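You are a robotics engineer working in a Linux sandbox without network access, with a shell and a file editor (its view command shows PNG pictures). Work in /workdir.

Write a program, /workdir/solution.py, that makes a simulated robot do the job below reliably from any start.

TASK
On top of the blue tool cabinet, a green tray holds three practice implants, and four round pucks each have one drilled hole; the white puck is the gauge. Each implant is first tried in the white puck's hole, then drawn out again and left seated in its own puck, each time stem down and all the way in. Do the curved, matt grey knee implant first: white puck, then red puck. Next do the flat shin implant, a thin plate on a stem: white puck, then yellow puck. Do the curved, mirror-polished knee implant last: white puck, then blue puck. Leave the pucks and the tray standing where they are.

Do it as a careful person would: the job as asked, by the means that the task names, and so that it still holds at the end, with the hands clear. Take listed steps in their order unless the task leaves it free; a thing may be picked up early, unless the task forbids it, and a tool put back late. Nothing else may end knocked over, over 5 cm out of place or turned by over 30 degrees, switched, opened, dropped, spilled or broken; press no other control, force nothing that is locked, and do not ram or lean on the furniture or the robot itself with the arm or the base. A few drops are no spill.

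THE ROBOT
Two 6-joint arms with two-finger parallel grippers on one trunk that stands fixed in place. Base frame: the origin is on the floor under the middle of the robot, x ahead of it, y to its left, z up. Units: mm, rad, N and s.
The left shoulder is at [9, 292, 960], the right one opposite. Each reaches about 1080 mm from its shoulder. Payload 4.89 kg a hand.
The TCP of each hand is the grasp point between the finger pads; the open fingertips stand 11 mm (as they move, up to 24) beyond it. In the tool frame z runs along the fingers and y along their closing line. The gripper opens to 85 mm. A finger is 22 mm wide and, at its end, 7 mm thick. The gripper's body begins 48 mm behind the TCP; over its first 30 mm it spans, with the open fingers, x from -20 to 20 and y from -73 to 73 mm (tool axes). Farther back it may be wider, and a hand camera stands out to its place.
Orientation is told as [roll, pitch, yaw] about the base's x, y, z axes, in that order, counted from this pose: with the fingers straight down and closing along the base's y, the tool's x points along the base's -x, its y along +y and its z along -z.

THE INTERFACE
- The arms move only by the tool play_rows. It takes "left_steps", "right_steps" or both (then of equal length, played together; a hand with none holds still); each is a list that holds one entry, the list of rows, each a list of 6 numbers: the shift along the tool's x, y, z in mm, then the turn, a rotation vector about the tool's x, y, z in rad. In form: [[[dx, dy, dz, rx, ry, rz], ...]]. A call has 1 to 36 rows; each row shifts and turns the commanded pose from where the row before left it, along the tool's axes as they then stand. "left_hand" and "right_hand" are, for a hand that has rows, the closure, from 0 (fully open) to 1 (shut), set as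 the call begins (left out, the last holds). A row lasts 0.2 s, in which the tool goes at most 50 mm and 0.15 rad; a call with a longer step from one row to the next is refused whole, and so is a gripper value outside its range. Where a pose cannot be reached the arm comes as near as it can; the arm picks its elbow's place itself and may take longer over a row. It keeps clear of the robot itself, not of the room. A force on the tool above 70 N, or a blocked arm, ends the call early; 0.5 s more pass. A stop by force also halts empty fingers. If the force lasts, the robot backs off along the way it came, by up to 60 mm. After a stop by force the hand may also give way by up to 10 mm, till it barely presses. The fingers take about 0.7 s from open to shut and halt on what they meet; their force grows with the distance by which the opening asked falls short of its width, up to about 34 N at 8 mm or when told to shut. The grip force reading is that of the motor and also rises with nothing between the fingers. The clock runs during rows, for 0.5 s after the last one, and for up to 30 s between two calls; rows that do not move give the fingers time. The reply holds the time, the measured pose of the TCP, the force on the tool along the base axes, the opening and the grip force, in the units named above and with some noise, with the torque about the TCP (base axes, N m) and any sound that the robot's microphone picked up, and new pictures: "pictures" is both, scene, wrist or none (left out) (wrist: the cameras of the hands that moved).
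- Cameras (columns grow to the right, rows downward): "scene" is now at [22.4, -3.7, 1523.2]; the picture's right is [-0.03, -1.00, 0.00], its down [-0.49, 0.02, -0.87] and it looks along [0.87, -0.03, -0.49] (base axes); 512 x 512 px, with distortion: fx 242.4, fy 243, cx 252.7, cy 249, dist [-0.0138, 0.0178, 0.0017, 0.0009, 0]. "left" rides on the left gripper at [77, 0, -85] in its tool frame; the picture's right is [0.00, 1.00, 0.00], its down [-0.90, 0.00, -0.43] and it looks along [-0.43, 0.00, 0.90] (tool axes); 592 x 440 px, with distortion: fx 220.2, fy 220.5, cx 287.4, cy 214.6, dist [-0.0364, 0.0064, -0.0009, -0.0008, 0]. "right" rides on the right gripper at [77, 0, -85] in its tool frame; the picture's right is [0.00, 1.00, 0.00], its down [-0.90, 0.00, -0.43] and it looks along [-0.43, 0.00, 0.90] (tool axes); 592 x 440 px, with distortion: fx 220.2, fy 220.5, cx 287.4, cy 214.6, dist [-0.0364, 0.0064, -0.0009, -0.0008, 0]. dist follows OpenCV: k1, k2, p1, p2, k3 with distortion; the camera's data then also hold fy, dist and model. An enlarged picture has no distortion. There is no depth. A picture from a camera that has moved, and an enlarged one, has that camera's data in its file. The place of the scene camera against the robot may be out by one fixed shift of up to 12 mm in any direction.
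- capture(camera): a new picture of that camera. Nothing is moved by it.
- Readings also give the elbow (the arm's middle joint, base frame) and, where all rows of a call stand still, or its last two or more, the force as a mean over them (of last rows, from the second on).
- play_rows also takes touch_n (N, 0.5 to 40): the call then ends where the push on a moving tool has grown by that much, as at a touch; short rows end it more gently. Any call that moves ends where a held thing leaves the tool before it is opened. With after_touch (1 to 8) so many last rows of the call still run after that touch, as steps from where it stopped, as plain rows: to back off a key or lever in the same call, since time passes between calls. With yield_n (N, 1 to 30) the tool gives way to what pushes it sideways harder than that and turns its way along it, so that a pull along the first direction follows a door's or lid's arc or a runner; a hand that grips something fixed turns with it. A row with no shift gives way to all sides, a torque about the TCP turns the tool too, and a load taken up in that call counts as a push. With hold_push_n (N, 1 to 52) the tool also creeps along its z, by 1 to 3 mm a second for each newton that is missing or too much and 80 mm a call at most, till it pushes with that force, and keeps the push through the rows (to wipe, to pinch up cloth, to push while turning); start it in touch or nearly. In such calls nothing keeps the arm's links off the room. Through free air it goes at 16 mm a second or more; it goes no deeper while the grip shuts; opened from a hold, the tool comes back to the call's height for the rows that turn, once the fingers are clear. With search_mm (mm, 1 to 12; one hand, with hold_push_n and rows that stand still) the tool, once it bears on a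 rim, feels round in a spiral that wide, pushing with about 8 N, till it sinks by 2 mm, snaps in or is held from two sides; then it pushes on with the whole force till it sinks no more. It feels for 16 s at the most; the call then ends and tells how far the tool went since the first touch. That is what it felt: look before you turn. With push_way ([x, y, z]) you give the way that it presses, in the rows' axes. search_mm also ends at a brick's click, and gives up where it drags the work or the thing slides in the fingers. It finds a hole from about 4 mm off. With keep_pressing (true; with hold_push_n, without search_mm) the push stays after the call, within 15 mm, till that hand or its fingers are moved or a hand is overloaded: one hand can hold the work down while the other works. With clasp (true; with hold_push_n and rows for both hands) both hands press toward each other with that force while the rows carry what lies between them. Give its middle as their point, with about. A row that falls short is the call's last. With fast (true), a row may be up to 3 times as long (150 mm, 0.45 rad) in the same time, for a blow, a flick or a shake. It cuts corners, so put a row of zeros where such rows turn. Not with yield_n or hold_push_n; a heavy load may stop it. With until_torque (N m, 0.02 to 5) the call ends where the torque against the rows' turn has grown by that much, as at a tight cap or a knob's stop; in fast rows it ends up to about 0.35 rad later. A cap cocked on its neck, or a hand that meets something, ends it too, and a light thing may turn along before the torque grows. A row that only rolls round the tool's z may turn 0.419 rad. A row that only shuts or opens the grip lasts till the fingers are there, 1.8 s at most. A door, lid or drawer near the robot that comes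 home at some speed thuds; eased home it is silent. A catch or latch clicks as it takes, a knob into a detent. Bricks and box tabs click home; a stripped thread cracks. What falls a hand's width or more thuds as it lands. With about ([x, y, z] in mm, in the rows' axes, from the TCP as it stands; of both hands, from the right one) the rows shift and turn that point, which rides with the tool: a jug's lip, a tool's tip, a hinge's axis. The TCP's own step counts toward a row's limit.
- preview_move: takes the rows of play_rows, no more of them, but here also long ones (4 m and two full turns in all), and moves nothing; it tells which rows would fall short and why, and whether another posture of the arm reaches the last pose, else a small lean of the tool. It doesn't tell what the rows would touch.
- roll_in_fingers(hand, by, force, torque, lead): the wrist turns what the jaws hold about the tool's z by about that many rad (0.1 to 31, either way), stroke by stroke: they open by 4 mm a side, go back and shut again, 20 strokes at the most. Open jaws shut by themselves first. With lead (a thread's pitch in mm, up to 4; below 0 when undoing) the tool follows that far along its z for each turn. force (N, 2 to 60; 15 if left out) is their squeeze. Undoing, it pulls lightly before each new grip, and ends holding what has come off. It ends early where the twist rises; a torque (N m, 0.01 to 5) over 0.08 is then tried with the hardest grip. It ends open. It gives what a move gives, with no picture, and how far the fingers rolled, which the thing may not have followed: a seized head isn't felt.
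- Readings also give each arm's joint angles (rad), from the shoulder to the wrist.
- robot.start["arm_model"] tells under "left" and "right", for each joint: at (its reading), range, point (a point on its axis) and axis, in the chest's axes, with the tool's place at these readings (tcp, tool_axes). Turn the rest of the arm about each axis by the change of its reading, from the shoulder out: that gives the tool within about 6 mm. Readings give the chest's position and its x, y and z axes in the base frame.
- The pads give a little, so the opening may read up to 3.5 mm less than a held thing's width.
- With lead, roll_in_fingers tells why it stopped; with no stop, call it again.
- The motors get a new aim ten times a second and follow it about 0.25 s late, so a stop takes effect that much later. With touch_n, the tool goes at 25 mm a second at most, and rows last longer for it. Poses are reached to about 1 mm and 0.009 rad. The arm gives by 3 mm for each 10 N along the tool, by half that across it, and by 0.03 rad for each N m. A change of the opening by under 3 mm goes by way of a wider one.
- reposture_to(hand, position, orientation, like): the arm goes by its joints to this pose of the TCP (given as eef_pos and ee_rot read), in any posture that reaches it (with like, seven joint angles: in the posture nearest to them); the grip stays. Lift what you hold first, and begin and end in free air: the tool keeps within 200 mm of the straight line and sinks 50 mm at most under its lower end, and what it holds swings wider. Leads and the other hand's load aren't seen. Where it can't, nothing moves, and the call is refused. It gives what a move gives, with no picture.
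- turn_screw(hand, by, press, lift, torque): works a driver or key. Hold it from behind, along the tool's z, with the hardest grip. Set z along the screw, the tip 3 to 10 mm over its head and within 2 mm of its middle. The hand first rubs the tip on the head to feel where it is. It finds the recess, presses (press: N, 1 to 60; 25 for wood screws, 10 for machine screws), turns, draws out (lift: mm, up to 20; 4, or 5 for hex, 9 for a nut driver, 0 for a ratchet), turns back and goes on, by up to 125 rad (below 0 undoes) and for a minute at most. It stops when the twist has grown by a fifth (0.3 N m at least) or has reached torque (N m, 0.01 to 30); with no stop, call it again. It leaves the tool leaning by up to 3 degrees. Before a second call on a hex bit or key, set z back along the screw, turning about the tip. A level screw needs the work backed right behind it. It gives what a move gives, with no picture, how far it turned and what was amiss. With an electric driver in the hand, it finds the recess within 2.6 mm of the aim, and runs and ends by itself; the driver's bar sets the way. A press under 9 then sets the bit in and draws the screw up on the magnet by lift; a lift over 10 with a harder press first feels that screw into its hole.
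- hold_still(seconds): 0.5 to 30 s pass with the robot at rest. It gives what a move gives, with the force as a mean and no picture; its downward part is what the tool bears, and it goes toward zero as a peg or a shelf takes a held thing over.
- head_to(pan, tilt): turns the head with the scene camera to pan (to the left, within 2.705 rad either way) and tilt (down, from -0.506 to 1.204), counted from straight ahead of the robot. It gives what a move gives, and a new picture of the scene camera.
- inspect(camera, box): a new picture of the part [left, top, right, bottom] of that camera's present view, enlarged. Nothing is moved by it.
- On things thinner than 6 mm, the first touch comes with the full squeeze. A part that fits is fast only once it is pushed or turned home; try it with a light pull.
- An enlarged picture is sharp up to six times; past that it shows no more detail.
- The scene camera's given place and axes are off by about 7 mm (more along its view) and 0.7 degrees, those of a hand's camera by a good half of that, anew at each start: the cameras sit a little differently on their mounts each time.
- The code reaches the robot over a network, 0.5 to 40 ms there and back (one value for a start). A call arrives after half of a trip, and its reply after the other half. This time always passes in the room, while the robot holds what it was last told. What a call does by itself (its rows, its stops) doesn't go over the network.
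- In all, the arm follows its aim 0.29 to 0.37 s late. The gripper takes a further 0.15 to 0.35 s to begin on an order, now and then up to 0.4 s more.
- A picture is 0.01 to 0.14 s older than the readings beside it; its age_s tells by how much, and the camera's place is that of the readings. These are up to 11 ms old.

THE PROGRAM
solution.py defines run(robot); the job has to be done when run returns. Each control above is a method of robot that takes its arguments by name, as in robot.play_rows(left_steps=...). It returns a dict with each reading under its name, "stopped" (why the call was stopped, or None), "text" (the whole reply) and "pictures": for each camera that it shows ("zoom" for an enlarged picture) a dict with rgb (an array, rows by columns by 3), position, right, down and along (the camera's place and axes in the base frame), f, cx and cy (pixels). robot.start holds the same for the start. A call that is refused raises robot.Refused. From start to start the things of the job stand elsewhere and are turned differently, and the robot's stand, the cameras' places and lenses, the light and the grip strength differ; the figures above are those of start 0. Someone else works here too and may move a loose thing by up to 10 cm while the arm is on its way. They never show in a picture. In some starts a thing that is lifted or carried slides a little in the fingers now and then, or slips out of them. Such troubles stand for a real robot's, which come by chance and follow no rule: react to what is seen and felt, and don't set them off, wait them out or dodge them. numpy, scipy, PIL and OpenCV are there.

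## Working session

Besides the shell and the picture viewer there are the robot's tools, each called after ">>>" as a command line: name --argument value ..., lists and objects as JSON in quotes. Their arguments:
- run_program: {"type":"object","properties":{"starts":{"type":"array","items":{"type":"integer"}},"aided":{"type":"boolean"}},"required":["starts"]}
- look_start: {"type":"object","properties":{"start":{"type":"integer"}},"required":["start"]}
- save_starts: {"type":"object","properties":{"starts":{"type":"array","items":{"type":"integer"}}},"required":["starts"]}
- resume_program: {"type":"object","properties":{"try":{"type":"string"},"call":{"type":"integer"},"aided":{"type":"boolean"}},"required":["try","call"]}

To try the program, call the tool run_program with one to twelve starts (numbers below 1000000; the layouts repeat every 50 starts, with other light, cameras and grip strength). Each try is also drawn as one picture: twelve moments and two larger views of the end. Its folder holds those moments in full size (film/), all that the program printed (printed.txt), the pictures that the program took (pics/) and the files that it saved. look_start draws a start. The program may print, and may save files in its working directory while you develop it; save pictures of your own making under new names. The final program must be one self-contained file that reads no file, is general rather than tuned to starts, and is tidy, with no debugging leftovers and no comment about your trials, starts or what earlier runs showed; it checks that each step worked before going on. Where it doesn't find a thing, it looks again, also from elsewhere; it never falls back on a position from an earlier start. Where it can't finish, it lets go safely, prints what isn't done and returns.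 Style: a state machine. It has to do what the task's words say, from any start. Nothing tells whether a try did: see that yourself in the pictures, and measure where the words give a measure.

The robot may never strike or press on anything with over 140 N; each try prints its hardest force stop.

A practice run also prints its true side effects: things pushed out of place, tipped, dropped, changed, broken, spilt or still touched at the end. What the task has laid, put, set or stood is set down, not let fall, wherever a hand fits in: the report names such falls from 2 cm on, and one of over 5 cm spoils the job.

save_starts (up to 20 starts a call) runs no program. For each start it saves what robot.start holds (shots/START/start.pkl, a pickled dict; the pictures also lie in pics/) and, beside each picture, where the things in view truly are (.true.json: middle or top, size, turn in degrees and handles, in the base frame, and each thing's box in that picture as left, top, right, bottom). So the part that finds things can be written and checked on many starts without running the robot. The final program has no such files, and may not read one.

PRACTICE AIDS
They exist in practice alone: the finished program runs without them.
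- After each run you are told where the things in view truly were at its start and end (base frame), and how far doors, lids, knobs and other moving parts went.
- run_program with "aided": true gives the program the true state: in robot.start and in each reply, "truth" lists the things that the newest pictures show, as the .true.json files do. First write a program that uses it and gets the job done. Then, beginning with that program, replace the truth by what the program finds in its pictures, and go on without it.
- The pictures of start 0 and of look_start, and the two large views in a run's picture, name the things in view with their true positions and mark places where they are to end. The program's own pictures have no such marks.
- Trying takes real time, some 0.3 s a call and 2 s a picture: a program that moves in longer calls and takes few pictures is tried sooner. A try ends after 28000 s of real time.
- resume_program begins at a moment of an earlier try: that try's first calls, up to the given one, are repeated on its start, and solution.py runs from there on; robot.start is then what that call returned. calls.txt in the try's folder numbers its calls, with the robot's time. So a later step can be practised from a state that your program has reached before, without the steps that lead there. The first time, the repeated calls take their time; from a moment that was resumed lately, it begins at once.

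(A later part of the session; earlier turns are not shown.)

```bash
cd /workdir; cat src/h_job.py
```

```text
# ---------------------------------------------------------------- the workplace and the hands

FLAT_SLACK = (10, 10, 0.4, 0.002, 0.002, 0.1)
SEATED_SLACK = (2, 2, 1.0, 0.03, 0.03, 0.15)
LYING_SLACK = (6, 6, 6, 0.25, 0.25, 0.25)
HELD_SLACK = (4, 1.5, 4, 0.03, 0.15, 0.04)
WIDE, NARROW = (7, 5, 3, 2, 1.2, 0.7, 0.4), (2, 1.3, 0.8, 0.5, 0.4, 0.3)
SURE, LIKELY = 0.55, 0.42


class Dropped(Exception):
    """The implant has left the fingers."""


class Hindered(Exception):
    """A step did not work out; it may be tried again after a fresh look."""


class Workplace:
    """What is known of the things on the cabinet, and the ways to move over them and look at them."""

    def __init__(self, robot):
        self.robot = robot
        self.arms = [Arm(robot, side) for side in ("left", "right")]
        puck, knee, grips = puck_solid(), knee_solid(), knee_grips()
        self.tray = Thing("tray", tray_solid(), "green", TRAY_HOLES)
        self.pucks = {colour: Thing(colour + " puck", puck, colour, PUCK_HOLES) for colour in ("white", "red", "yellow", "blue")}
        self.holders = [self.tray, *self.pucks.values()]
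        self.implants = {"matt knee": Thing("matt knee", knee, grips=grips, rests=KNEE_RESTS),
                         "shin": Thing("shin", shin_solid(), grips=shin_grips(), rests=SHIN_RESTS),
                         "polished knee": Thing("polished knee", knee, grips=grips, rests=KNEE_RESTS)}
        self.things = self.holders + list(self.implants.values())
        self.level, self.top, self.scene_error = CABINET_HEIGHT, None, np.zeros(3)
        self.arm, self.implant = self.arms[1], None
        self.grip = self.hold = None

    def terrain(self, without=None):
        return Terrain(self.top, self.level, [thing for thing in self.things if thing.pose and thing is not without])

    def body(self):
        """Points of the working hand and of what it holds, in the tool's frame."""
        hand = hand_points(round(self.arm.opening))
        return np.vstack([hand, self.hold(self.implant.solid.skin[::5])]) if self.hold else hand

    def go(self, poses, **options):
        """Moves the working arm and returns whether a touch that was asked for ended the move."""
        stopped = self.arm.move(poses, **options)
        if stopped and "row's line" not in stopped: log("   stopped:", stopped[:150], self.arm.force)  #D
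        if self.hold:
            self.implant.pose = self.arm.pose @ self.hold
            if self.arm.opening < self.grip.width - 8 or "left the tool" in (stopped or ""):
                self.hold = None
                raise Dropped(f"the {self.implant.name} has left the fingers")
        if stopped and "row's line" not in stopped:
            raise Hindered(stopped)
        return bool(stopped)

    def steer(self, point, target, tolerance):
        """Brings a point of the tool's frame to the target, making up for the slack in the joints."""
        for gain in (0.85, 0.8, 0.7, 0.6, 0.6):
            miss = target - self.arm.pose(point)
            log("   steer", miss.round(2))  #D
            if np.linalg.norm(miss * (1, 1, 0.3)) < tolerance:
                break
            self.go(self.arm.aim.shifted(miss * gain), rest=1)

    def travel(self, end):
        """Takes the working arm over everything to the pose; False if it can't get there."""
        arm, terrain = self.arm, self.terrain(self.implant if self.hold else None)
        way = terrain.route(arm, arm.joints, arm.aim, end, self.body(), margin=0.06)
        if way:
            arm.parked = False
            self.go(way[0], step=30 if self.hold else 45, rest=1)
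        return bool(way)

    def park(self, arm):
        if not arm.parked:
            rest = Pose([330, np.sign(arm.shoulder[1]) * 470, self.level + 330], leaning(0, 0))
            high = arm.aim.at_height(max(arm.aim.p[2], self.level + 170))
            easy = Pose((high.p + rest.p) / 2, leaning(0.2, heading(high.p - arm.shoulder)))
            direct = arm.chain.follow(arm.joints, arm.pose, [high, rest], 0.06)
            arm.move([high, rest] if direct else [high, easy, rest])
            arm.parked = True

    def use(self, arm):
        """Makes the arm the working one, with the other out of its way."""
        self.park(self.arms[1 - self.arms.index(arm)])
        self.arm = arm

    def use_nearest(self, place):
        self.use(min(self.arms, key=lambda arm: np.linalg.norm(place - arm.shoulder) + 80 * arm.parked))

    def view_from(self, target, distance, slant, swing):
        """Brings the camera to look at the target from about that side; False if no such place is free."""
        terrain, outward = self.terrain(self.implant if self.hold else None), heading(target - self.arm.shoulder)
        for farther, share, steeper in itertools.product((0, 50, 100), (1, 0.5, 0), (0, 0.3, 0.6)):
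            pose = viewpoint(target, distance + farther, min(slant + steeper, 1.1), outward + share * swing)
            if self.arm.strain(pose) < 1.5 and terrain.crowding(pose.raised(-20)(self.body())) == 0 and self.travel(pose):
                return True
        return False

    def scene_view(self):
        picture = self.robot.head_to(pan=0.0, tilt=0.65)["pictures"]["scene"]
        return View(picture, pose=View(picture).told.shifted(-self.scene_error))

    def place(self, holder, pose):
        """Notes where a tray or puck stands, and with it the implants in its holes."""
        for implant in self.implants.values():
            if implant.holder is holder:
                implant.pose = pose @ holder.pose.inverse() @ implant.pose
        holder.pose = pose

    def refit(self, holder, views, starts, reaches=WIDE):
        """Fits a tray or puck from each start in turn till the views bear one out."""
        trial = Thing(holder.name, holder.solid)
        scene = [thing for thing in self.things if thing is not holder]
        for trial.pose in starts:
            slack = FLAT_SLACK if holder is self.tray else FLAT_SLACK[:5] + (0.001,)
            agreement = trial.fit(views, scene, slack, reaches)
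            log("   refit", holder.name, trial.pose.p.round(2), round(agreement, 2)); show(holder.name, views, [trial], scene)  #D
            if agreement > (SURE if views[0].grain(trial.middle) < 1 else LIKELY):
                self.place(holder, trial.pose)
                return True
        return False

    def spot(self, holder, view):
        return self.refit(holder, [view], ColourMap(view, self.level).likely_poses(holder, self.top))

    def sight(self, holder):
        """Finds a tray or puck exactly with the working hand's camera, looking round if it isn't where it was."""
        def close():
            return self.refit(holder, [self.arm.close_up(holder.surface, 12)], [holder.pose.at_height(self.level)])

        if close() or (self.spot(holder, self.arm.picture()) and close()):
            return
        for distance, slant, swing in ((300, 0.5, 0), (300, 0.7, 0.8), (300, 0.7, -0.8)):
            if self.view_from(holder.middle, distance, slant, swing) and self.spot(holder, self.arm.picture()) and close():
                return
        raise Hindered(f"the {holder.name} is not in sight")

    def sight_held(self):
        """Measures how the implant sits in the fingers."""
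        arm, implant = self.arm, self.implant
        view = arm.close_up(np.vstack([implant.surface, implant.pose.p]), 12)
        fits = []
        for reaches, bonus in ((NARROW[1:], 0.06), ((4, 3) + NARROW, 0)):
            implant.pose = arm.pose @ self.hold
            fits.append((implant.fit([view], self.things, HELD_SLACK, reaches, arm.pose) + bonus, implant.pose))
        agreement, implant.pose = max(fits, key=lambda pair: pair[0])
        if agreement < 0.62:
            expected = arm.pose @ self.hold
            turns = all_turns()[np.sum(all_turns() * expected.R, (1, 2)) > 1 + 2 * np.cos(0.8)]
            poses = matching_poses(implant.solid, [view], expected(implant.solid.centre), turns, 20)
            found = best_pose(implant, [view], self.things, poses, LYING_SLACK)
            log("   held search", round(agreement, 2), round(found[0], 2))  #D
            agreement, implant.pose = max([(agreement, implant.pose), found], key=lambda pair: pair[0])
        change = (arm.pose.inverse() @ implant.pose); log("   held", round(agreement, 2), "tip in tool", change.p.round(2), "moved", (change.p - self.hold.p).round(2), turn_vector(change.R @ self.hold.R.T).round(3), "w", arm.opening); show("held", [view], [implant], self.things)  #D
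        self.hold = arm.pose.inverse() @ implant.pose

    def sight_resting(self):
        """Whether the working hand's camera sees the implant where it should be; its pose is refined."""
        implant, before = self.implant, self.implant.pose
        view = self.arm.close_up(implant.surface, 12)
        if implant.holder:
            agreement = implant.fit([view], self.things, SEATED_SLACK, (3,) + NARROW, Pose(before.p))
        else:
            agreement = implant.fit([view], self.things, (0.4, 0.4, 0.2, 0.01, 0.01, 0.01), NARROW[1:])
        log("   resting", round(agreement, 2), implant.pose.p.round(2), "moved", (implant.pose.p - before.p).round(2), turn_vector(implant.pose.R @ before.R.T).round(3)); show("resting", [view], [implant], self.things)  #D
        if agreement < LIKELY:
            implant.pose = before
        return agreement >= LIKELY

    def holder_of(self, implant):
        """The tray or puck in whose hole the implant stands all the way in, or None."""
        for holder in self.holders:
            gaps = holder.pose(holder.holes) - implant.pose.p
            if np.linalg.norm(gaps, axis=1).min() < 3.5 and implant.pose.R[2, 2] > np.cos(0.12):
                return holder
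        return None

    def examine(self, place):
        """Looks at a place from three sides and takes what lies there for the implant, if it fits."""
        implant, views, masks = self.implant, [], []
        self.use_nearest(place)
        grid = np.stack(np.meshgrid(np.arange(-45, 46, 3), np.arange(-45, 46, 3), np.arange(9, 70, 3)), -1)
        for slant, swing in ((0.1, 0), (0.7, -1.1), (0.7, 1.1)):
            if self.view_from(place, 230, slant, swing):
                views.append(self.arm.close_up(place[None], 72))
                masks.append(stray_metal(views[-1], self.things, self.top, self.level))
                places = grid + np.r_[place[:2], self.level]
                metal = metal_places(views, masks, places) - 1e-4 * np.linalg.norm(places - place, axis=-1)
                place = places[np.unravel_index(metal.argmax(), metal.shape)]
        if len(views) < 2:
            return False
        keep_case(self, views, place)  #D
        poses = matching_poses(implant.solid, views, place, all_turns(), 30)
        agreement, pose = best_pose(implant, views, self.things, poses, LYING_SLACK)
        implant.pose = pose; log("   examine", place, round(agreement, 2), "middle", implant.middle.round(1), "axis", pose.R[:, 2].round(2), "y", pose.R[:, 1].round(2)); show("examine", views, [implant], self.things); implant.pose = None  #D
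        if agreement < LIKELY:
            return False
        implant.pose = pose
        for holder in self.holders:
            if np.linalg.norm(holder.middle - place) < holder.solid.radius + 50:
                self.refit(holder, views, [holder.pose], WIDE[2:])
        implant.holder = self.holder_of(implant)
        return True

    def look_over(self, place, swing):
        """From high over a place: checks the tray and pucks, and gives the places of stray metal, the most first."""
        self.use_nearest(place)
        if not self.view_from(place, 340, 0.25, swing):
            return
        view = self.arm.picture()
        colours = ColourMap(view, self.level)
        for holder in self.holders:
            if np.mean(view.shows(holder.surface)) > 0.8 and not self.refit(holder, [view], [holder.pose]):
                self.refit(holder, [view], colours.likely_poses(holder, self.top))
        places = colours.places + 15 * UP
        metal = metal_places([view], [stray_metal(view, self.things, self.top, self.level)], places)
        show("over", [view], self.things, self.things)  #D
        for _ in range(2):
            place = places[np.unravel_index(metal.argmax(), metal.shape)]
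            log("   metal", place, metal.max())  #D
            if metal.max() > 0.12:
                yield place
            metal[np.linalg.norm(places - place, axis=-1) < 60] = 0


# ---------------------------------------------------------------- the job

STEPS = [("matt knee", "white"), ("matt knee", "red"), ("shin", "white"), ("shin", "yellow"),
         ("polished knee", "white"), ("polished knee", "blue")]
PROBES = [(0, 0), (0, 0), (1.5, 0), (-1.5, 0), (3, 0), (-3, 0), (0, 1.5), (0, -1.5)]
PATIENCE = 12


class Job(Workplace):
    """The state machine: each state is a method that returns the next one."""

    def __init__(self, robot):
        super().__init__(robot)
        self.steps, self.setbacks, self.probes = list(STEPS), 0, 0
        self.puck = self.goal = self.straight_in = None

    def run(self):
        state = self.survey
        while state:
            log("==", state.__name__, self.steps[:1], self.arm.side)  #D
            try:
                state = state()
            except (Dropped, Hindered, self.robot.Refused) as trouble:
                print(f"{state.__name__}: {trouble}")
                log("!!", state.__name__, trouble)  #D
                state = self.after_trouble(state)

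    def after_trouble(self, state):
        self.setbacks += 1
        if state == self.finish:
            return None
        if self.setbacks > PATIENCE:
            return self.finish
        if not self.implant:
            return self.survey
        return self.carry if self.hold else self.search

    def survey(self):
        """Finds the cabinet's top, the tray and the pucks roughly, from the head."""
        for arm in self.arms:
            self.park(arm)
        view = self.scene_view()
        self.top = ColourMap(view, self.level).cabinet()
        if self.top is None:
            raise Hindered("the cabinet is not in sight")
        missing = [holder.name for holder in self.holders if not self.spot(holder, view)]
        if missing:
            raise Hindered("not in sight: " + ", ".join(missing))
        return self.calibrate

    def calibrate(self):
        """Finds how each hand's camera sits on its mount, from several views of the gauge puck."""
        gauge = self.pucks["white"]
        for arm in self.arms:
            if arm.calibrated:
                continue
            self.use(arm)
            rough, views = gauge.pose, []
            for distance, slant, swing in ((270, 0.5, 0), (170, 0.9, -0.9), (170, 0.1, 0), (190, 0.9, 0.9)):
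                if self.view_from(gauge.middle, distance, slant, swing):
                    if not views and not self.spot(gauge, arm.picture()):
                        raise Hindered("the white puck is not in sight")
                    views.append(arm.close_up(gauge.surface, 16))
            gauge.fit(views, self.things, (15, 15, 10, 0.001, 0.001, 0.001), (7, 5, 4) + WIDE[2:] + NARROW[3:], arm=arm)
            log("   calib", arm.side, gauge.pose.p.round(2), arm.mount_error.p.round(2), np.degrees(turn_vector(arm.mount_error.R)).round(2), [round(gauge.agreement([v], self.things), 2) for v in views]); show("calib", views, [gauge], self.things)  #D
            if len(views) < 3 or min(gauge.agreement([view], self.things) for view in views) < SURE:
                arm.mount_error = Pose()
                raise Hindered("the views of the white puck disagree")
            arm.calibrated = True
            if not self.scene_error.any():
                self.level, self.scene_error = gauge.pose.p[2], rough.p - gauge.pose.p
                self.top = self.top - self.scene_error[:2]
                for holder in self.holders:
                    holder.pose = holder.pose if holder is gauge else holder.pose.shifted(-self.scene_error)
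        return self.identify

    def identify(self):
        """Tells the three implants in the tray apart: by shape, and the two knees by their gloss."""
        tray, views = self.tray, []
        self.use_nearest(tray.middle)
        for slant, swing in ((0.5, -0.4), (0.1, 0.3)):
            if self.view_from(tray.middle, 310, slant, swing):
                if not views:
                    self.sight(tray)
                views.append(self.arm.close_up(np.vstack([tray.surface, tray.surface + 50 * UP]), 0))
        if not views or not self.refit(tray, views, [tray.pose]):
            raise Hindered("the tray is not in sight")
        holes, found = list(tray.holes), []
        for implant, count in ((self.implants["matt knee"], 2), (self.implants["shin"], 1)):
            fits = sorted(((*seated_poses(implant, tray, hole, views, self.holders), hole) for hole in holes), key=lambda f: -f[0])
            log("   ident", implant.name, [(round(f[0], 2), f[2][:2]) for f in fits])  #D
            for agreement, pose, hole in fits[:count]:
                if agreement < 0.36:
                    raise Hindered("an implant is not seen in the tray")
                holes.remove(hole)
                found.append(pose)
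        matt, shin, polished = self.implants.values()
        matt.pose, polished.pose, shin.pose = found
        log("   glitter", glitter(matt, views), glitter(polished, views))  #D
        if glitter(matt, views) > glitter(polished, views):
            matt.pose, polished.pose = polished.pose, matt.pose
        matt.holder = shin.holder = polished.holder = tray
        show("ident", views, self.things, self.things)  #D
        return self.plan

    def seats(self):
        """The implant's poses in the puck's hole, each with a cost."""
        return [(0.0, upright(self.puck.pose(self.puck.holes[0]), yaw)) for yaw in np.arange(36) * np.pi / 18]

    def rests(self):
        """Poses in which the implant may be laid on the mat, each with a cost."""
        solid, goals = self.implant.solid, []
        for (crowding, place), (cost, tilt), yaw in itertools.product(
                self.terrain(self.implant).free_places(), self.implant.rests, np.arange(16) * np.pi / 8):
            axes = turn(UP * yaw) @ turn(tilt)
            pose = Pose(place - axes @ solid.middle, axes)
            pose = pose.raised(self.level - pose(solid.skin)[:, 2].min())
            goals.append((crowding + cost + 0.5 * (axes[0, 2] + 0.3) ** 2, pose))
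        return goals

    def plan(self):
        """Chooses the arm and the grip: straight to the puck if that can be, else to lay the implant down better."""
        while self.steps and self.implants[self.steps[0][0]].holder is self.pucks[self.steps[0][1]]:
            print("The {} is seated in the {} puck.".format(*self.steps.pop(0)))
            self.setbacks = 0
        if not self.steps:
            return self.finish
        self.implant, self.puck = self.implants[self.steps[0][0]], self.pucks[self.steps[0][1]]
        terrain = self.terrain(self.implant)
        found = self.straight_in = terrain.best_grasp(self.arms, self.implant, self.seats(), True)
        found = found or terrain.best_grasp(self.arms, self.implant, self.rests(), False)
        if not found:
            raise Hindered(f"no grip takes the {self.implant.name}")
        arm, self.grip = found
        log("   plan", arm.side, "direct" if self.straight_in else "lay down", self.grip.tool.p.round(1), self.grip.tool.R[:, 2].round(2), self.grip.width, self.grip.gape, round(self.grip.cost, 2), "way", (self.implant.pose.R @ self.grip.tool.R[:, 2]).round(2))  #D
        self.use(arm)
        return self.approach

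    def approach(self):
        """Brings the open hand before the implant and looks whether that is still there."""
        self.arm.grip(self.grip.gape)
        if not self.travel(backed_off(self.implant.pose @ self.grip.tool)):
            raise Hindered(f"the {self.implant.name} is out of reach")
        if not self.sight_resting():
            raise Hindered(f"the {self.implant.name} is not where it was")
        return self.grasp

    def grasp(self):
        """Goes in along the fingers, shuts them and checks the width."""
        arm, implant, grip = self.arm, self.implant, self.grip
        tool = implant.pose @ grip.tool
        met = self.go([backed_off(tool, 40), tool], step=4, rest=1, touch_n=5)
        if not met or arm.pose.gap(tool)[0] < 3:
            if not met:
                self.steer(np.zeros(3), tool.p, 1.0)
            arm.grip(0)
            log("   gripped", met, arm.opening, arm.force)  #D
            if abs(arm.opening - grip.width) < 5:
                self.hold = arm.pose.inverse() @ implant.pose
                return self.lift
            arm.grip(grip.gape)
        log("   failed at", (arm.pose.p - tool.p).round(1), arm.force); show("failed", [arm.close_up(implant.surface, 20)], self.things, self.things)  #D
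        self.go(backed_off(tool), step=15)
        implant.bad_grips.append(grip)
        raise Hindered(f"the fingers did not get hold of the {implant.name} as planned")

    def lift(self):
        """Draws the implant straight up and measures how it sits in the fingers."""
        self.implant.holder, self.implant.bad_grips, self.probes = None, [], 0
        self.go(self.arm.aim.raised(HOLE_DEPTH + 12), step=8, rest=1)
        log("   lifted", self.arm.opening, self.arm.force)  #D
        self.sight_held()
        return self.carry if self.straight_in else self.lay_down

    def choose_goal(self, goals):
        arm, terrain = self.arm, self.terrain(self.implant)
        found = terrain.best_goal(arm, arm.joints, arm.aim, self.hold.inverse(), self.grip.width, goals, self.body())
        self.goal = found and found[1]
        return self.goal

    def tool_at(self, height):
        """The tool's pose that has the implant that far over its goal."""
        return self.goal.raised(height) @ self.hold.inverse()

    def carry(self):
        """Takes the implant over the puck's hole and looks whether the puck is still there."""
        if not self.choose_goal(self.seats()) or not self.travel(self.tool_at(HOLE_DEPTH + 36)):
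            return self.lay_down
        self.sight(self.puck)
        hole = self.puck.pose(self.puck.holes[0])
        if np.linalg.norm(hole - self.goal.p) > 20:
            return self.carry
        self.goal.p = hole
        self.sight_held()
        return self.align

    def align(self):
        """Hovers with the tip over the rim and measures tip and hole from the same place."""
        arm, implant, puck = self.arm, self.implant, self.puck
        for height in (17, 5):
            if self.go(self.tool_at(HOLE_DEPTH + height), step=5, rest=1, touch_n=5):
                raise Hindered(f"the {implant.name} met something over the {puck.name}")
            self.sight_held()
        if not self.refit(puck, [arm.close_up(puck.surface, 5)], [puck.pose], NARROW):
            raise Hindered(f"the {puck.name} is not where it was")
        self.goal.p = puck.pose(puck.holes[0])
        return self.insert

    def insert(self):
        """Lowers the stem till it touches; if that is on the rim, lifts it and tries again a little aside."""
        arm, implant = self.arm, self.implant
        ahead = unit((self.goal.p - arm.camera().p) * (1, 1, 0))
        aside = np.array(PROBES[self.probes % len(PROBES)]) @ [ahead, np.cross(UP, ahead)]
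        self.steer(self.hold.p, self.goal.p + aside + UP * (HOLE_DEPTH + 2.5), 0.4)
        height = implant.pose.p[2] - self.goal.p[2]
        levels = np.r_[height - 1:HOLE_DEPTH - 4:-1, HOLE_DEPTH - 6:3:-3, 3:-5:-1]
        touched = self.go([arm.aim.raised(level - height) for level in levels], touch_n=3)
        miss = implant.pose.p - self.goal.p
        log("   inserted", touched, miss.round(2), arm.force, turn_vector(implant.pose.R @ self.goal.R.T).round(3), "probe", self.probes)  #D
        if miss[2] < 3:
            return self.release
        show("stuck", [arm.close_up(implant.pose.p[None], 30)], [implant, self.puck], self.things)  #D
        self.go(arm.aim.raised(HOLE_DEPTH + 5 - miss[2]), step=5)
        self.probes += 1
        if self.probes % len(PROBES) == 0:
            raise Hindered(f"the stem does not enter the {self.puck.name}")
        return self.align if self.probes % len(PROBES) == 1 else self.insert

    def let_go(self):
        self.arm.grip(min(self.grip.width + 16, FULL_OPENING))
        self.hold = None
        self.go(backed_off(self.arm.aim), step=15, rest=1)

    def release(self):
        """Lets go, draws back and looks whether the implant stands all the way in."""
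        implant = self.implant
        self.let_go()
        implant.holder = self.puck
        implant.holder = self.holder_of(implant) if self.sight_resting() else None
        if implant.holder is not self.puck:
            raise Hindered(f"the {implant.name} is not seen seated in the {self.puck.name}")
        return self.plan

    def lay_down(self):
        """Sets the implant down on the mat, so that it can be taken with a better grip."""
        if not self.choose_goal(self.rests()) or not self.travel(self.tool_at(30)):
            raise Hindered(f"there is no place to lay the {self.implant.name}")
        log("   lay at", self.goal.p.round(1), self.goal.R[:, 2].round(2), self.goal.R[:, 1].round(2))  #D
        self.sight_held()
        self.go([self.tool_at(height) for height in np.r_[24:8:-4, 8:-7:-1.5]], touch_n=3)
        log("   laid", (self.implant.pose.p - self.goal.p).round(1), self.arm.force)  #D
        self.let_go()
        self.setbacks += 1
        return self.search if self.setbacks <= PATIENCE else self.finish

    def search(self):
        """Finds the implant again: first where it last was, then all over the cabinet's top."""
        implant = self.implant
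        last = np.r_[implant.middle[:2], self.level + 30] if implant.pose else None
        implant.pose = implant.holder = None
        self.arm.grip(FULL_OPENING)
        shares = [(0.5, 0.5), (0.6, 0.8), (0.6, 0.2), (0.3, 0.7), (0.3, 0.3)]
        places = [np.r_[self.top[0] + share * (self.top[1] - self.top[0]), self.level + 30] for share in shares]
        for place, swing in zip([] if last is None else [last] + places, itertools.cycle((0, 0.6, -0.6))):
            for suspect in self.look_over(place, swing):
                if self.examine(suspect):
                    return self.plan
        print(f"The {implant.name} is not to be found.")
        return self.finish

    def finish(self):
        """Takes both hands clear and tells what is left undone."""
        for arm in self.arms:
            self.park(arm)
        for name, colour in self.steps:
            print(f"Not done: the {name} into the {colour} puck.")
        return None


def run(robot):
    Job(robot).run()
```

```bash
cd /workdir; cat summ.sh; ./summ.sh 012 | cut -c1-190 | head -120; cat tl.py replay.py
```

```text
#!/bin/bash
# summary of runs whose number is given
for n in "$@"; do for d in /workdir/runs/${n}_*; do
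echo "## $(basename $d): seated $(grep -c 'is seated' $d/printed.txt) tries $(grep -c inserted $d/log.txt) $(tail -1 $d/log.txt)"
grep '^!!\|examine\|lay down\|CRASH\|TROUBLE\|Error' $d/log.txt | cut -c1-200; done; done
## 012_start2: seated 3 tries 5 == end   [call 300 t 735 cpu 592]
!! carry test drop   [call 38 t 82 cpu 25]
   examine [ 469.    -207.     990.066] 0.27 middle [ 460.4 -206.   948.3] axis [0.29 0.01 0.96] y [-0.   -1.    0.01] <26> <27> <28>
   examine [ 469.    -192.     969.066] 0.24 middle [ 488.8 -196.3  946. ] axis [-1.   -0.02  0.01] y [-0.02  1.    0.07] <29> <30> <31>
   examine [ 469.    -150.     969.066] 0.21 middle [ 489.4 -154.3  945.9] axis [-1.    0.01 -0.02] y [ 0.01  1.   -0.06] <38> <39> <40>
   examine [ 469.    -195.     990.066] 0.24 middle [ 457.8 -209.3  980. ] axis [-0.26  0.81  0.52] y [-0.91 -0.03 -0.41] <41> <42> <43>
   examine [472.    294.    981.066] 0.23 middle [449.8 308.9 966.7] axis [ 0.99  0.01 -0.17] y [-0.   -1.   -0.07] <49> <50> <51>
   examine [ 475.     240.    1029.066] 0.26 middle [ 465.   236.2 1011. ] axis [-0.58  0.14  0.8 ] y [ 0.07  0.99 -0.12] <52> <53> <54>
   examine [472.    264.    969.066] 0.24 middle [488.3 262.5 947.1] axis [-1.   -0.   -0.03] y [-0.    1.    0.03] <59> <60> <61>
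   examine [ 469.    -225.     981.066] 0.25 middle [ 446.5 -213.1  955.3] axis [ 0.69 -0.09  0.72] y [ 0.12 -0.96 -0.24] <62> <63> <64>
   examine [ 622.     -90.    1005.066] 0.67 middle [623.9 -77.6 993.8] axis [-0.22 -0.81  0.54] y [-0.21  0.58  0.78] <70> <71> <72>
!! carry test drop   [call 169 t 407 cpu 138]
   examine [679.    294.    969.066] 0.54 middle [682.6 300.7 985.7] axis [-0. -0. -1.] y [-0.29 -0.96  0.  ] <97> <98> <99>
   plan left lay down [-2.6  0.   7.4] [ 0.43 -0.    0.9 ] 12 36 1.0 way [ 0.41 -0.13 -0.9 ]
   examine [550.    102.    969.066] 0.53 middle [549.5  99.7 985.5] axis [ 0.  0. -1.] y [-0.37 -0.93 -0.  ] <112> <113> <114>
   plan left lay down [-11.    0.    4.1] [ 0.78 -0.    0.63] 12 36 1.4 way [ 0.72 -0.28 -0.63]
   examine [ 472.     252.    1029.066] 0.36 middle [ 459.2  247.2 1005.5] axis [0.99 0.   0.1 ] y [ 0.08  0.65 -0.76] <125> <126> <127>
   examine [ 475.     243.    1029.066] 0.31 middle [ 509.8  241.5 1019.4] axis [-0.99 -0.   -0.11] y [ 0.03 -0.96 -0.26] <128> <129> <130>
   examine [ 460.    -204.    1002.066] 0.36 middle [ 445.6 -198.3  986.1] axis [0.8 0.  0.6] y [ 0.09 -0.99 -0.12] <135> <136> <137>
   examine [ 469.    -138.     969.066] 0.36 middle [ 456.  -143.   973.2] axis [0.82 0.   0.58] y [ 0.35  0.79 -0.51] <138> <139> <140>
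   examine [ 523.     282.    1011.066] 0.59 middle [550.  275.2 973.2] axis [-0.32  0.88  0.34] y [-0.92 -0.38  0.11] <146> <147> <148>
!! approach the arm fell short   [call 295 t 725 cpu 591]
!! search stopped in row 6 (left hand): the force on the tool passed its limit at 78 N (the readings are from after the stop) (hand on the other arm); the commanded pose is now the measured 
## 012_start3: seated 2 tries 2 == end   [call 236 t 633 cpu 275]
!! carry test drop   [call 59 t 118 cpu 29]
   examine [781.    243.    969.173] 0.74 middle [769.6 248.4 998.8] axis [ 0.32 -0.05 -0.95] y [0.17 0.99 0.  ] <37> <38> <39>
   plan left lay down [ 1.4 -5.2  9.9] [-0.22  0.83  0.5 ] 12 36 1.0 way [ 0.51  0.76 -0.4 ]
   examine [655.    162.    999.173] 0.76 middle [669.  168.  990.3] axis [-0.93 -0.38 -0.  ] y [-0.  0. -1.] <47> <48> <49>
!! carry test drop   [call 127 t 292 cpu 103]
   examine [688.    -78.    984.173] 0.79 middle [678.7 -83.4 974. ] axis [0.8  0.48 0.37] y [-0.55  0.83  0.11] <65> <66> <67>
!! plan no grip takes the shin   [call 136 t 308 cpu 119]
   examine [688.    -78.    984.173] 0.81 middle [678.6 -83.5 974. ] axis [0.8  0.48 0.37] y [-0.55  0.83  0.1 ] <80> <81> <82>
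!! plan no grip takes the shin   [call 145 t 338 cpu 132]
   examine [688.    -78.    984.173] 0.8 middle [678.6 -83.5 973.9] axis [0.8  0.48 0.36] y [-0.55  0.83  0.11] <95> <96> <97>
!! plan no grip takes the shin   [call 154 t 365 cpu 146]
   examine [688.    -78.    984.173] 0.77 middle [678.4 -83.5 973.6] axis [0.8  0.49 0.35] y [-0.55  0.82  0.12] <110> <111> <112>
!! plan no grip takes the shin   [call 163 t 392 cpu 159]
   examine [688.    -78.    984.173] 0.77 middle [678.2 -83.6 973.7] axis [0.8  0.48 0.35] y [-0.55  0.83  0.12] <125> <126> <127>
!! plan no grip takes the shin   [call 172 t 419 cpu 174]
   examine [688.    -78.    984.173] 0.79 middle [678.5 -83.5 973.8] axis [0.8  0.48 0.36] y [-0.55  0.83  0.12] <140> <141> <142>
!! plan no grip takes the shin   [call 181 t 447 cpu 188]
   examine [688.    -78.    984.173] 0.79 middle [678.3 -83.5 973.8] axis [0.8  0.48 0.36] y [-0.55  0.82  0.12] <155> <156> <157>
!! plan no grip takes the shin   [call 190 t 476 cpu 203]
   examine [688.    -78.    984.173] 0.78 middle [678.4 -83.6 973.7] axis [0.8  0.48 0.35] y [-0.55  0.83  0.1 ] <170> <171> <172>
!! plan no grip takes the shin   [call 199 t 505 cpu 219]
   examine [688.    -78.    984.173] 0.78 middle [678.3 -83.4 973.9] axis [0.8  0.48 0.35] y [-0.55  0.82  0.13] <185> <186> <187>
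!! plan no grip takes the shin   [call 208 t 534 cpu 234]
   examine [688.    -78.    984.173] 0.78 middle [678.4 -83.4 973.7] axis [0.8  0.48 0.35] y [-0.55  0.83  0.12] <200> <201> <202>
!! plan no grip takes the shin   [call 217 t 563 cpu 250]
   examine [688.    -78.    984.173] 0.76 middle [678.4 -83.5 973.7] axis [0.8  0.48 0.35] y [-0.55  0.82  0.13] <215> <216> <217>
!! plan no grip takes the shin   [call 226 t 593 cpu 263]
   examine [688.    -78.    984.173] 0.8 middle [678.4 -83.6 973.8] axis [0.8  0.48 0.35] y [-0.55  0.82  0.12] <230> <231> <232>
!! plan no grip takes the shin   [call 235 t 620 cpu 275]
## 012_start4: seated 3 tries 5 == end   [call 324 t 814 cpu 422]
!! carry test drop   [call 37 t 82 cpu 24]
   examine [ 514.    -285.    1010.907] 0.6 middle [ 524.5 -284.2  990.5] axis [-0.9  -0.    0.44] y [-0.  1.  0.] <27> <28> <29>
!! carry test drop   [call 138 t 244 cpu 55]
   examine [ 427.    -168.     998.907] 0.32 middle [ 409.1 -175.9  968.5] axis [0.81 0.   0.58] y [ 0. -1. -0.] <70> <71> <72>
   examine [ 421.    -141.     968.907] 0.34 middle [ 414.4 -135.8  952.4] axis [ 1.   -0.   -0.03] y [0.01 0.98 0.2 ] <73> <74> <75>
   examine [ 421.    -297.    1028.907] 0.33 middle [ 410.7 -284.9 1009.5] axis [1.   0.   0.09] y [-0.07 -0.6   0.79] <82> <83> <84>
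   examine [ 421.    -315.     989.907] 0.35 middle [ 412.7 -298.2  979.7] axis [ 0.99 -0.    0.16] y [-0.01 -1.    0.08] <85> <86> <87>
   examine [424.    195.    983.907] 0.45 middle [ 435.   182.7 1008.8] axis [-0.81  0.   -0.58] y [-0.01  1.    0.01] <93> <94> <95>
   plan left lay down [ 8.1  0.  44.2] [-0.86  0.    0.5 ] 69 85.0 1.4 way [ 0.09  0.01 -1.  ]
!! approach the shin is not where it was   [call 179 t 382 cpu 213]
   examine [625.    -39.    989.907] 0.62 middle [621.4 -49.3 972.8] axis [0.6  0.72 0.34] y [-0.73  0.67 -0.14] <101> <102> <103>
!! plan no grip takes the shin   [call 188 t 397 cpu 228]
   examine [421.    189.    968.907] 0.35 middle [407.7 178.2 967.1] axis [ 0.77 -0.    0.64] y [-0.08  0.99  0.1 ] <119> <120> <121>
   examine [421.    120.    968.907] 0.33 middle [408.5 132.1 965.3] axis [ 0.74 -0.    0.67] y [-0.02 -1.    0.02] <122> <123> <124>
   examine [421.    207.    989.907] 0.5 middle [408.8 220.6 966.9] axis [ 0.8 -0.   0.6] y [ 0.01 -1.   -0.02] <130> <131> <132>
!! plan no grip takes the shin   [call 211 t 467 cpu 262]
   examine [625.    -39.    989.907] 0.63 middle [621.3 -49.3 972.8] axis [0.6  0.72 0.34] y [-0.73  0.67 -0.13] <137> <138> <139>
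!! plan no grip takes the shin   [call 220 t 495 cpu 278]
   examine [421.    192.    971.907] 0.43 middle [408.7 205.3 966.1] axis [ 0.78 -0.    0.63] y [-0.02 -1.    0.01] <155> <156> <157>
!! plan no grip takes the shin   [call 229 t 525 cpu 291]
   examine [625.    -39.    989.907] 0.65 middle [621.5 -49.2 973. ] axis [0.6  0.72 0.34] y [-0.73  0.67 -0.13] <163> <164> <165>
!! plan no grip takes the shin   [call 238 t 551 cpu 305]
   examine [421.    189.    971.907] 0.43 middle [408.7 200.4 966.3] axis [ 0.78 -0.    0.63] y [-0.02 -1.    0.02] <181> <182> <183>
!! plan no grip takes the shin   [call 247 t 580 cpu 316]
   examine [625.    -39.    989.907] 0.65 middle [621.5 -49.1 973. ] axis [0.6  0.72 0.34] y [-0.73  0.67 -0.13] <189> <190> <191>
!! plan no grip takes the shin   [call 256 t 605 cpu 330]
   examine [421.    192.    968.907] 0.31 middle [408.7 192.6 965.5] axis [ 0.76 -0.    0.65] y [-0.01 -1.    0.01] <206> <207> <208>
   examine [421.    120.    968.907] 0.33 middle [409.2 137.1 964.4] axis [ 0.74 -0.    0.67] y [-0.07 -1.    0.07] <209> <210> <211>
   examine [421.    207.    995.907] 0.46 middle [408.2 221.3 968. ] axis [ 0.81 -0.    0.59] y [ 0.01  1.   -0.  ] <217> <218> <219>
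!! plan no grip takes the shin   [call 279 t 671 cpu 362]
   examine [625.    -39.    989.907] 0.63 middle [621.3 -49.2 973. ] axis [0.6  0.72 0.34] y [-0.73  0.67 -0.13] <224> <225> <226>
!! plan no grip takes the shin   [call 288 t 699 cpu 374]
   examine [421.    192.    968.907] 0.35 middle [411.5 184.  983.7] axis [ 0.99 -0.    0.13] y [ 0.   -1.   -0.03] <241> <242> <243>
   examine [424.    123.    968.907] 0.32 middle [408.1 123.4 966.1] axis [ 0.75 -0.    0.66] y [0. 1. 0.] <244> <245> <246>
   examine [421.    204.    998.907] 0.46 middle [394.4 208.1 988.1] axis [ 0.82 -0.    0.58] y [-0.12  0.98  0.17] <252> <253> <254>
!! approach the shin is not where it was   [call 314 t 782 cpu 408]
   examine [625.    -39.    989.907] 0.6 middle [621.3 -49.5 973.3] axis [0.6  0.72 0.34] y [-0.73  0.67 -0.14] <260> <261> <262>
!! plan no grip takes the shin   [call 323 t 797 cpu 422]
import glob,pickle,time,json,sys
for f in sorted(glob.glob('/workdir/src/*.py')): exec(compile(open(f).read(),f,'exec'))
class FakeArm:
    def __init__(s,err=None,pose=None,opening=85): s.mount_error=err or Pose(); s.pose=pose; s.opening=opening
def mkview(pic,err=None,opening=85):
    v=View(pic)
    if err is None: return v
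    return View(pic,FakeArm(err,v.told@CAMERA_MOUNT.inverse(),opening))
def load(p,err=None,opening=85):
    d=pickle.load(open(p+'.pkl','rb')); v=mkview(d['pic'],err,opening); v.extra=d; return v
def loadpic(p,err=None,opening=85):
    d=json.load(open(p+'.json')); d['rgb']=cv2.imread(p+'.png')[...,::-1].copy(); return mkview(d,err,opening)
def draw(v,things,scale=1,scene=None,gamma=1):
    im=cv2.resize((255*(v.rgb/255)**gamma).astype(np.uint8),None,fx=scale,fy=scale,interpolation=cv2.INTER_CUBIC)
    for t in things:
        X,k,l=t.edges(v,things if scene is None else scene)
        for (x,y) in (v.project(X)+.5)*scale-.5:
            cv2.circle(im,(int(x*16),int(y*16)),12,(255,0,0),-1,cv2.LINE_AA,4)
    return im
def sheet(ims,cols,name='/workdir/pics/a.png',scale=1):
    h=max(i.shape[0] for i in ims); w=max(i.shape[1] for i in ims); W=np.zeros((h*((len(ims)+cols-1)//cols),w*cols,3),np.uint8)
    for k,i in enumerate(ims): W[k//cols*h:k//cols*h+i.shape[0],k%cols*w:k%cols*w+i.shape[1]]=i
    if scale!=1: W=cv2.resize(W,None,fx=scale,fy=scale,interpolation=cv2.INTER_AREA)
    cv2.imwrite(name,W[...,::-1])
np.set_printoptions(precision=2,suppress=True,linewidth=160)
# python replay.py RUNDIR [extra.py]: replays recorded replies through the present src, in /tmp/replay
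import sys,pickle,os,cv2,glob,shutil
def unpack(r):
    r=dict(r); r['pictures']={k:dict(p,rgb=cv2.imdecode(p['rgb'],1)) for k,p in r['pictures'].items()}; return r
class End(BaseException): pass
class Robot:
    class Refused(Exception): pass
    def __init__(s,d): st,s.rec=pickle.load(open(d+'/rec.pkl','rb')); s.start=unpack(st); s.i=0
    def __getattr__(s,n):
        def call(**k):
            if s.i>=len(s.rec) or s.rec[s.i][0]!=n: print('replay ends at',s.i,n); raise End()
            r=s.rec[s.i][2]; s.i+=1
            if isinstance(r,str): raise s.Refused(r)
            return unpack(r)
        return call
if __name__=='__main__':
    d=os.path.abspath(sys.argv[1]); extra=[os.path.abspath(f) for f in sys.argv[2:]]
    shutil.rmtree('/tmp/replay',ignore_errors=True); os.makedirs('/tmp/replay'); os.chdir('/tmp/replay'); os.environ['REPLAY']='1'
    for f in sorted(glob.glob('/workdir/src/*.py'))+['/workdir/dev.py']+extra: exec(compile(open(f).read(),f,'exec'))
    try: run(Robot(d))
    except End: pass
```

```bash
cd /workdir; d=runs/012_start2; grep -n "over\|metal" $d/log.txt | head -12; ls $d | head -8; ls $d/v02[0-9]* ; python mont.py pics/a.png 3 $d/v025* $d/v026* $d/v027* $d/v028* $d/v07[0-2]* $d/v09[78]*; cat mont.py
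```

```text
36:   metal [ 478.    -204.     990.066] 0.53801554
38:   metal [478.    -87.    990.066] 0.5271269
45:   metal [481.    -57.    990.066] 0.6278444
47:   metal [ 481.    -156.     990.066] 0.6259826
53:   metal [484.    309.    990.066] 0.5137633
55:   metal [484.    153.    990.066] 0.49252206
60:   metal [481.    222.    990.066] 0.60913205
62:   metal [ 481.    -261.     990.066] 0.58449626
68:   metal [ 625.    -120.     990.066] 0.48236108
140:   metal [670.    288.    990.066] 0.586503
165:   metal [544.    102.    990.066] 0.75394356
187:   metal [472.    249.    990.066] 0.36119235
calls.txt
case025.pkl
case028.pkl
case037.pkl
case040.pkl
case048.pkl
case051.pkl
case058.pkl
runs/012_start2/v020_ident.jpg
runs/012_start2/v021_resting.jpg
runs/012_start2/v022_held.jpg
runs/012_start2/v023_tray.jpg
runs/012_start2/v024_yellow_puck.jpg
runs/012_start2/v025_over.jpg
runs/012_start2/v026_examine.jpg
runs/012_start2/v027_examine.jpg
runs/012_start2/v028_examine.jpg
runs/012_start2/v029_examine.jpg
import sys
from PIL import Image, ImageDraw
out=sys.argv[1]; cols=int(sys.argv[2]); fs=sys.argv[3:]
ims=[Image.open(f).convert('RGB') for f in fs]
w=max(i.width for i in ims); h=max(i.height for i in ims)
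W=Image.new('RGB',(w*cols,h*((len(ims)+cols-1)//cols)))
for k,i in enumerate(ims):
    ImageDraw.Draw(i).text((3,3),'/'.join(fs[k].split('/')[-2:]),fill=(255,255,0))
    W.paste(i,((k%cols)*w,(k//cols)*h))
W.save(out)
```

View /workdir/pics/a.png

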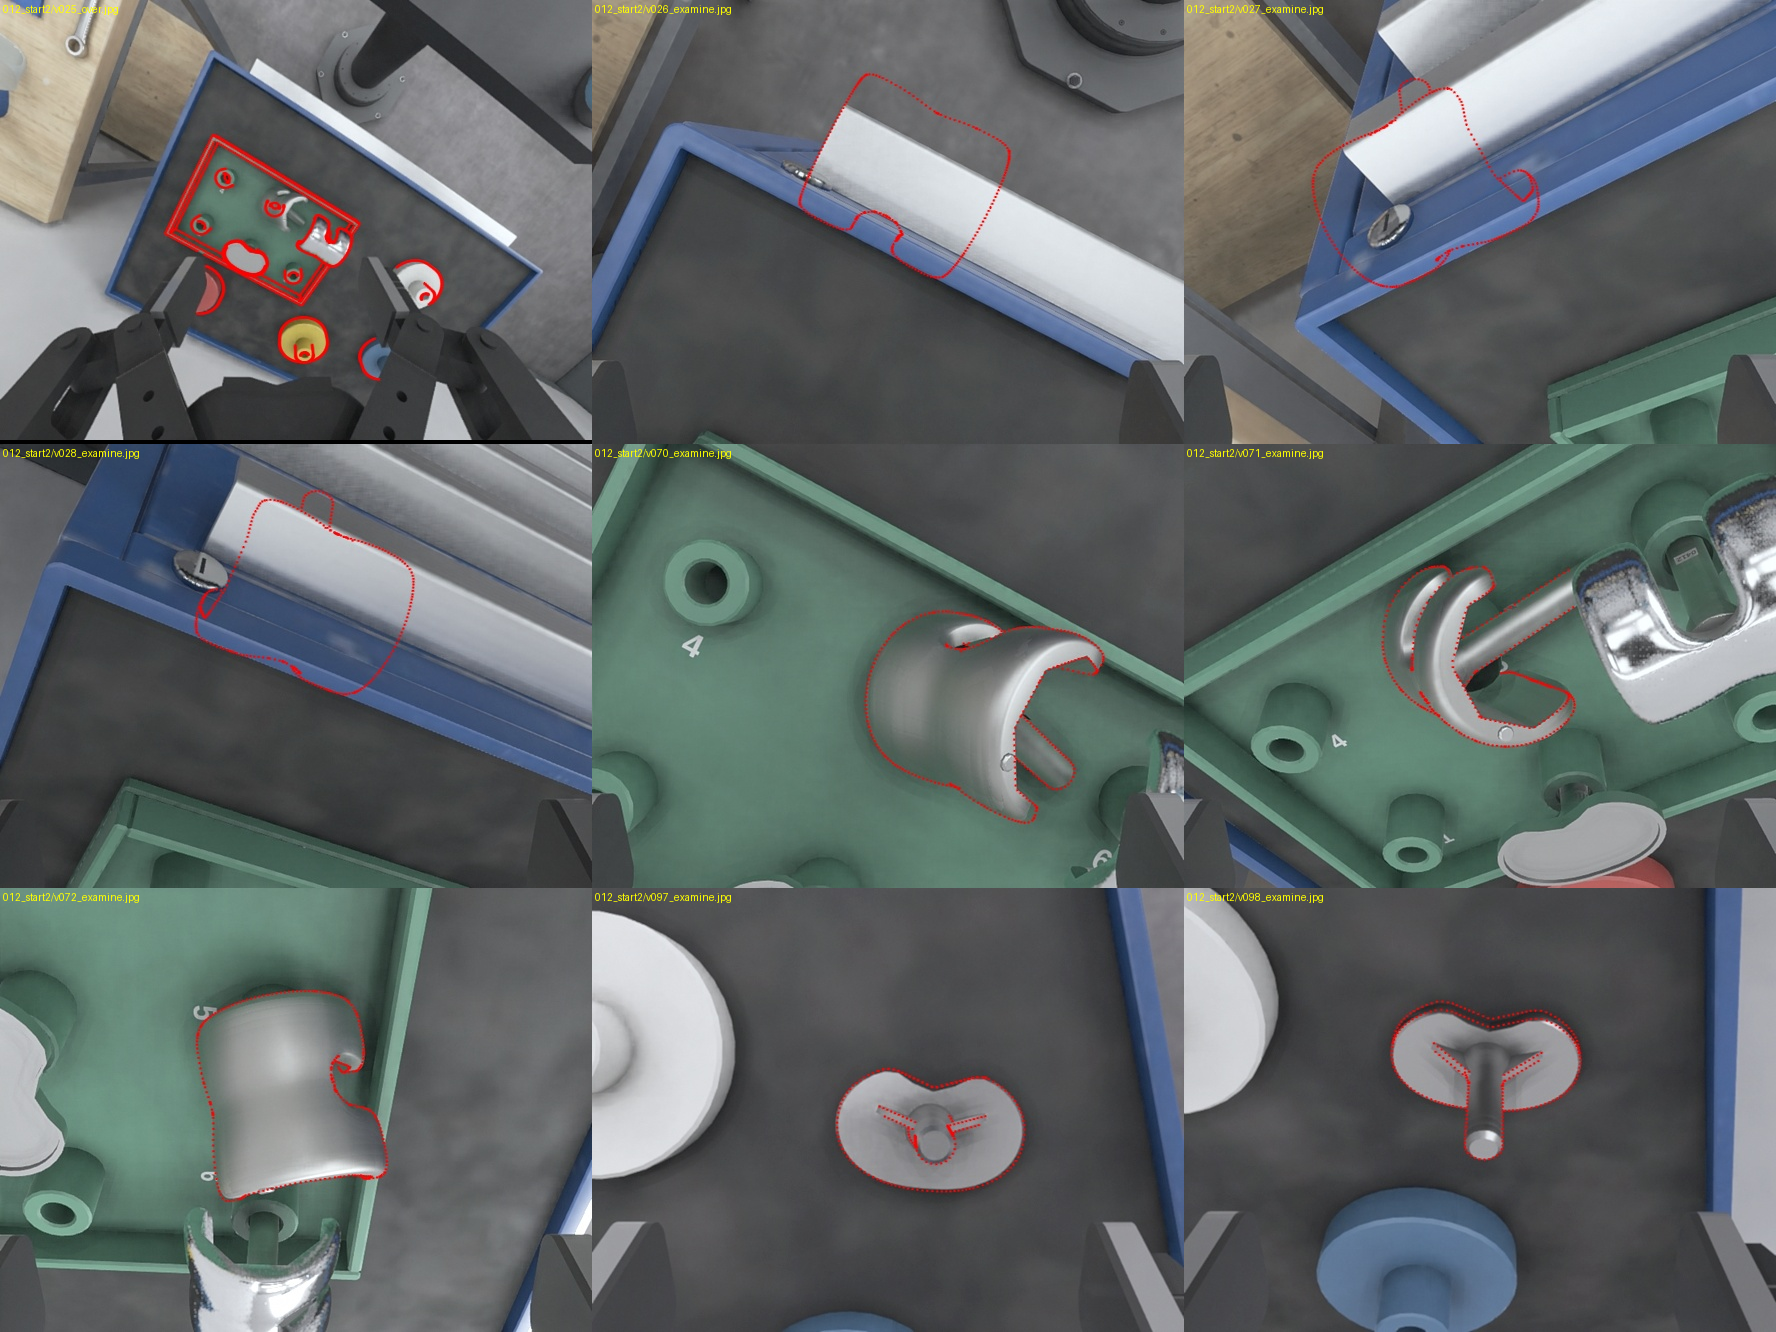

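```bash
cd /workdir; d=runs/012_start3; e=runs/012_start4; f=runs/012_start2; python mont.py pics/a.png 3 $d/v064* $d/v065* $d/v066* $e/v100* $e/v101* $e/v102* $f/v145* $f/v146* $f/v147*; tail -32 $f/log.txt | cut -c1-220
```

```text
== insert [('shin', 'white')] left   [call 270 t 691 cpu 587]
   steer [-0.9  -3.35 -1.7 ]
   steer [-0.1  -0.25  0.1 ]
   inserted True [ 0.3  -0.65 25.5 ] [0.2 0.1 0.5] [0.036 0.009 0.004] probe 0 <156>
== align [('shin', 'white')] left   [call 274 t 696 cpu 587]
   held 0.88 tip in tool [-42.39  -0.21  30.28] moved [-0.46  0.01 -0.09] [-0.004 -0.008 -0.001] w 69.4 <157>
   held 0.87 tip in tool [-42.13  -0.4   30.92] moved [ 0.26 -0.2   0.64] [-0.002  0.011 -0.002] w 69.4 <158>
   refit white puck [627.4  192.08 960.03] 0.86 <159>
== insert [('shin', 'white')] left   [call 279 t 699 cpu 588]
   steer [-1.46 -2.74 -2.61]
   steer [-0.66 -0.74 -0.31]
   steer [ 0.64  0.46 -0.21]
   steer [ 0.64  0.46 -0.21]
   steer [-0.46  0.16 -0.01]
   inserted True [ 0.36 -0.06 24.81] [-0.8  0.7  0.6] [0.02  0.004 0.008] probe 1 <160>
== insert [('shin', 'white')] left   [call 287 t 707 cpu 588]
   steer [-1.21  2.15 -2.81]
   steer [-0.01 -0.05 -0.91]
   inserted True [-0.14  1.34 -0.99] [-0.3 -0.8  1. ] [0.02  0.004 0.008] probe 2
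== release [('shin', 'white')] left   [call 289 t 713 cpu 588]
   resting 0.81 [627.36 191.75 979.36] moved [ 0.13 -1.71  0.32] [-0.01  -0.001  0.009] <161>
== plan [('shin', 'white')] left   [call 292 t 716 cpu 588]
   plan right direct [ 0.4  4.7 54. ] [ 0.   -0.68 -0.73] 43 67 0 way [ 0.63  0.25 -0.73]
== approach [('shin', 'yellow')] right   [call 293 t 720 cpu 591]
   stopped: the arm fell short [0.2 0.1 0.5]
!! approach the arm fell short   [call 295 t 725 cpu 591]
== search [('shin', 'yellow')] right   [call 295 t 725 cpu 591]
   stopped: stopped in row 6 (left hand): the force on the tool passed its limit at 78 N (the readings are from after the stop) (hand on the other arm); the comma [-3.5 -1.1 -0.9]
!! search stopped in row 6 (left hand): the force on the tool passed its limit at 78 N (the readings are from after the stop) (hand on the other arm); the commanded pose is now the measured one   [call 298 t 730 cpu 592]
== search [('shin', 'yellow')] right   [call 298 t 730 cpu 592]
== finish [('shin', 'yellow')] right   [call 299 t 731 cpu 592]
== end   [call 300 t 735 cpu 592]
```

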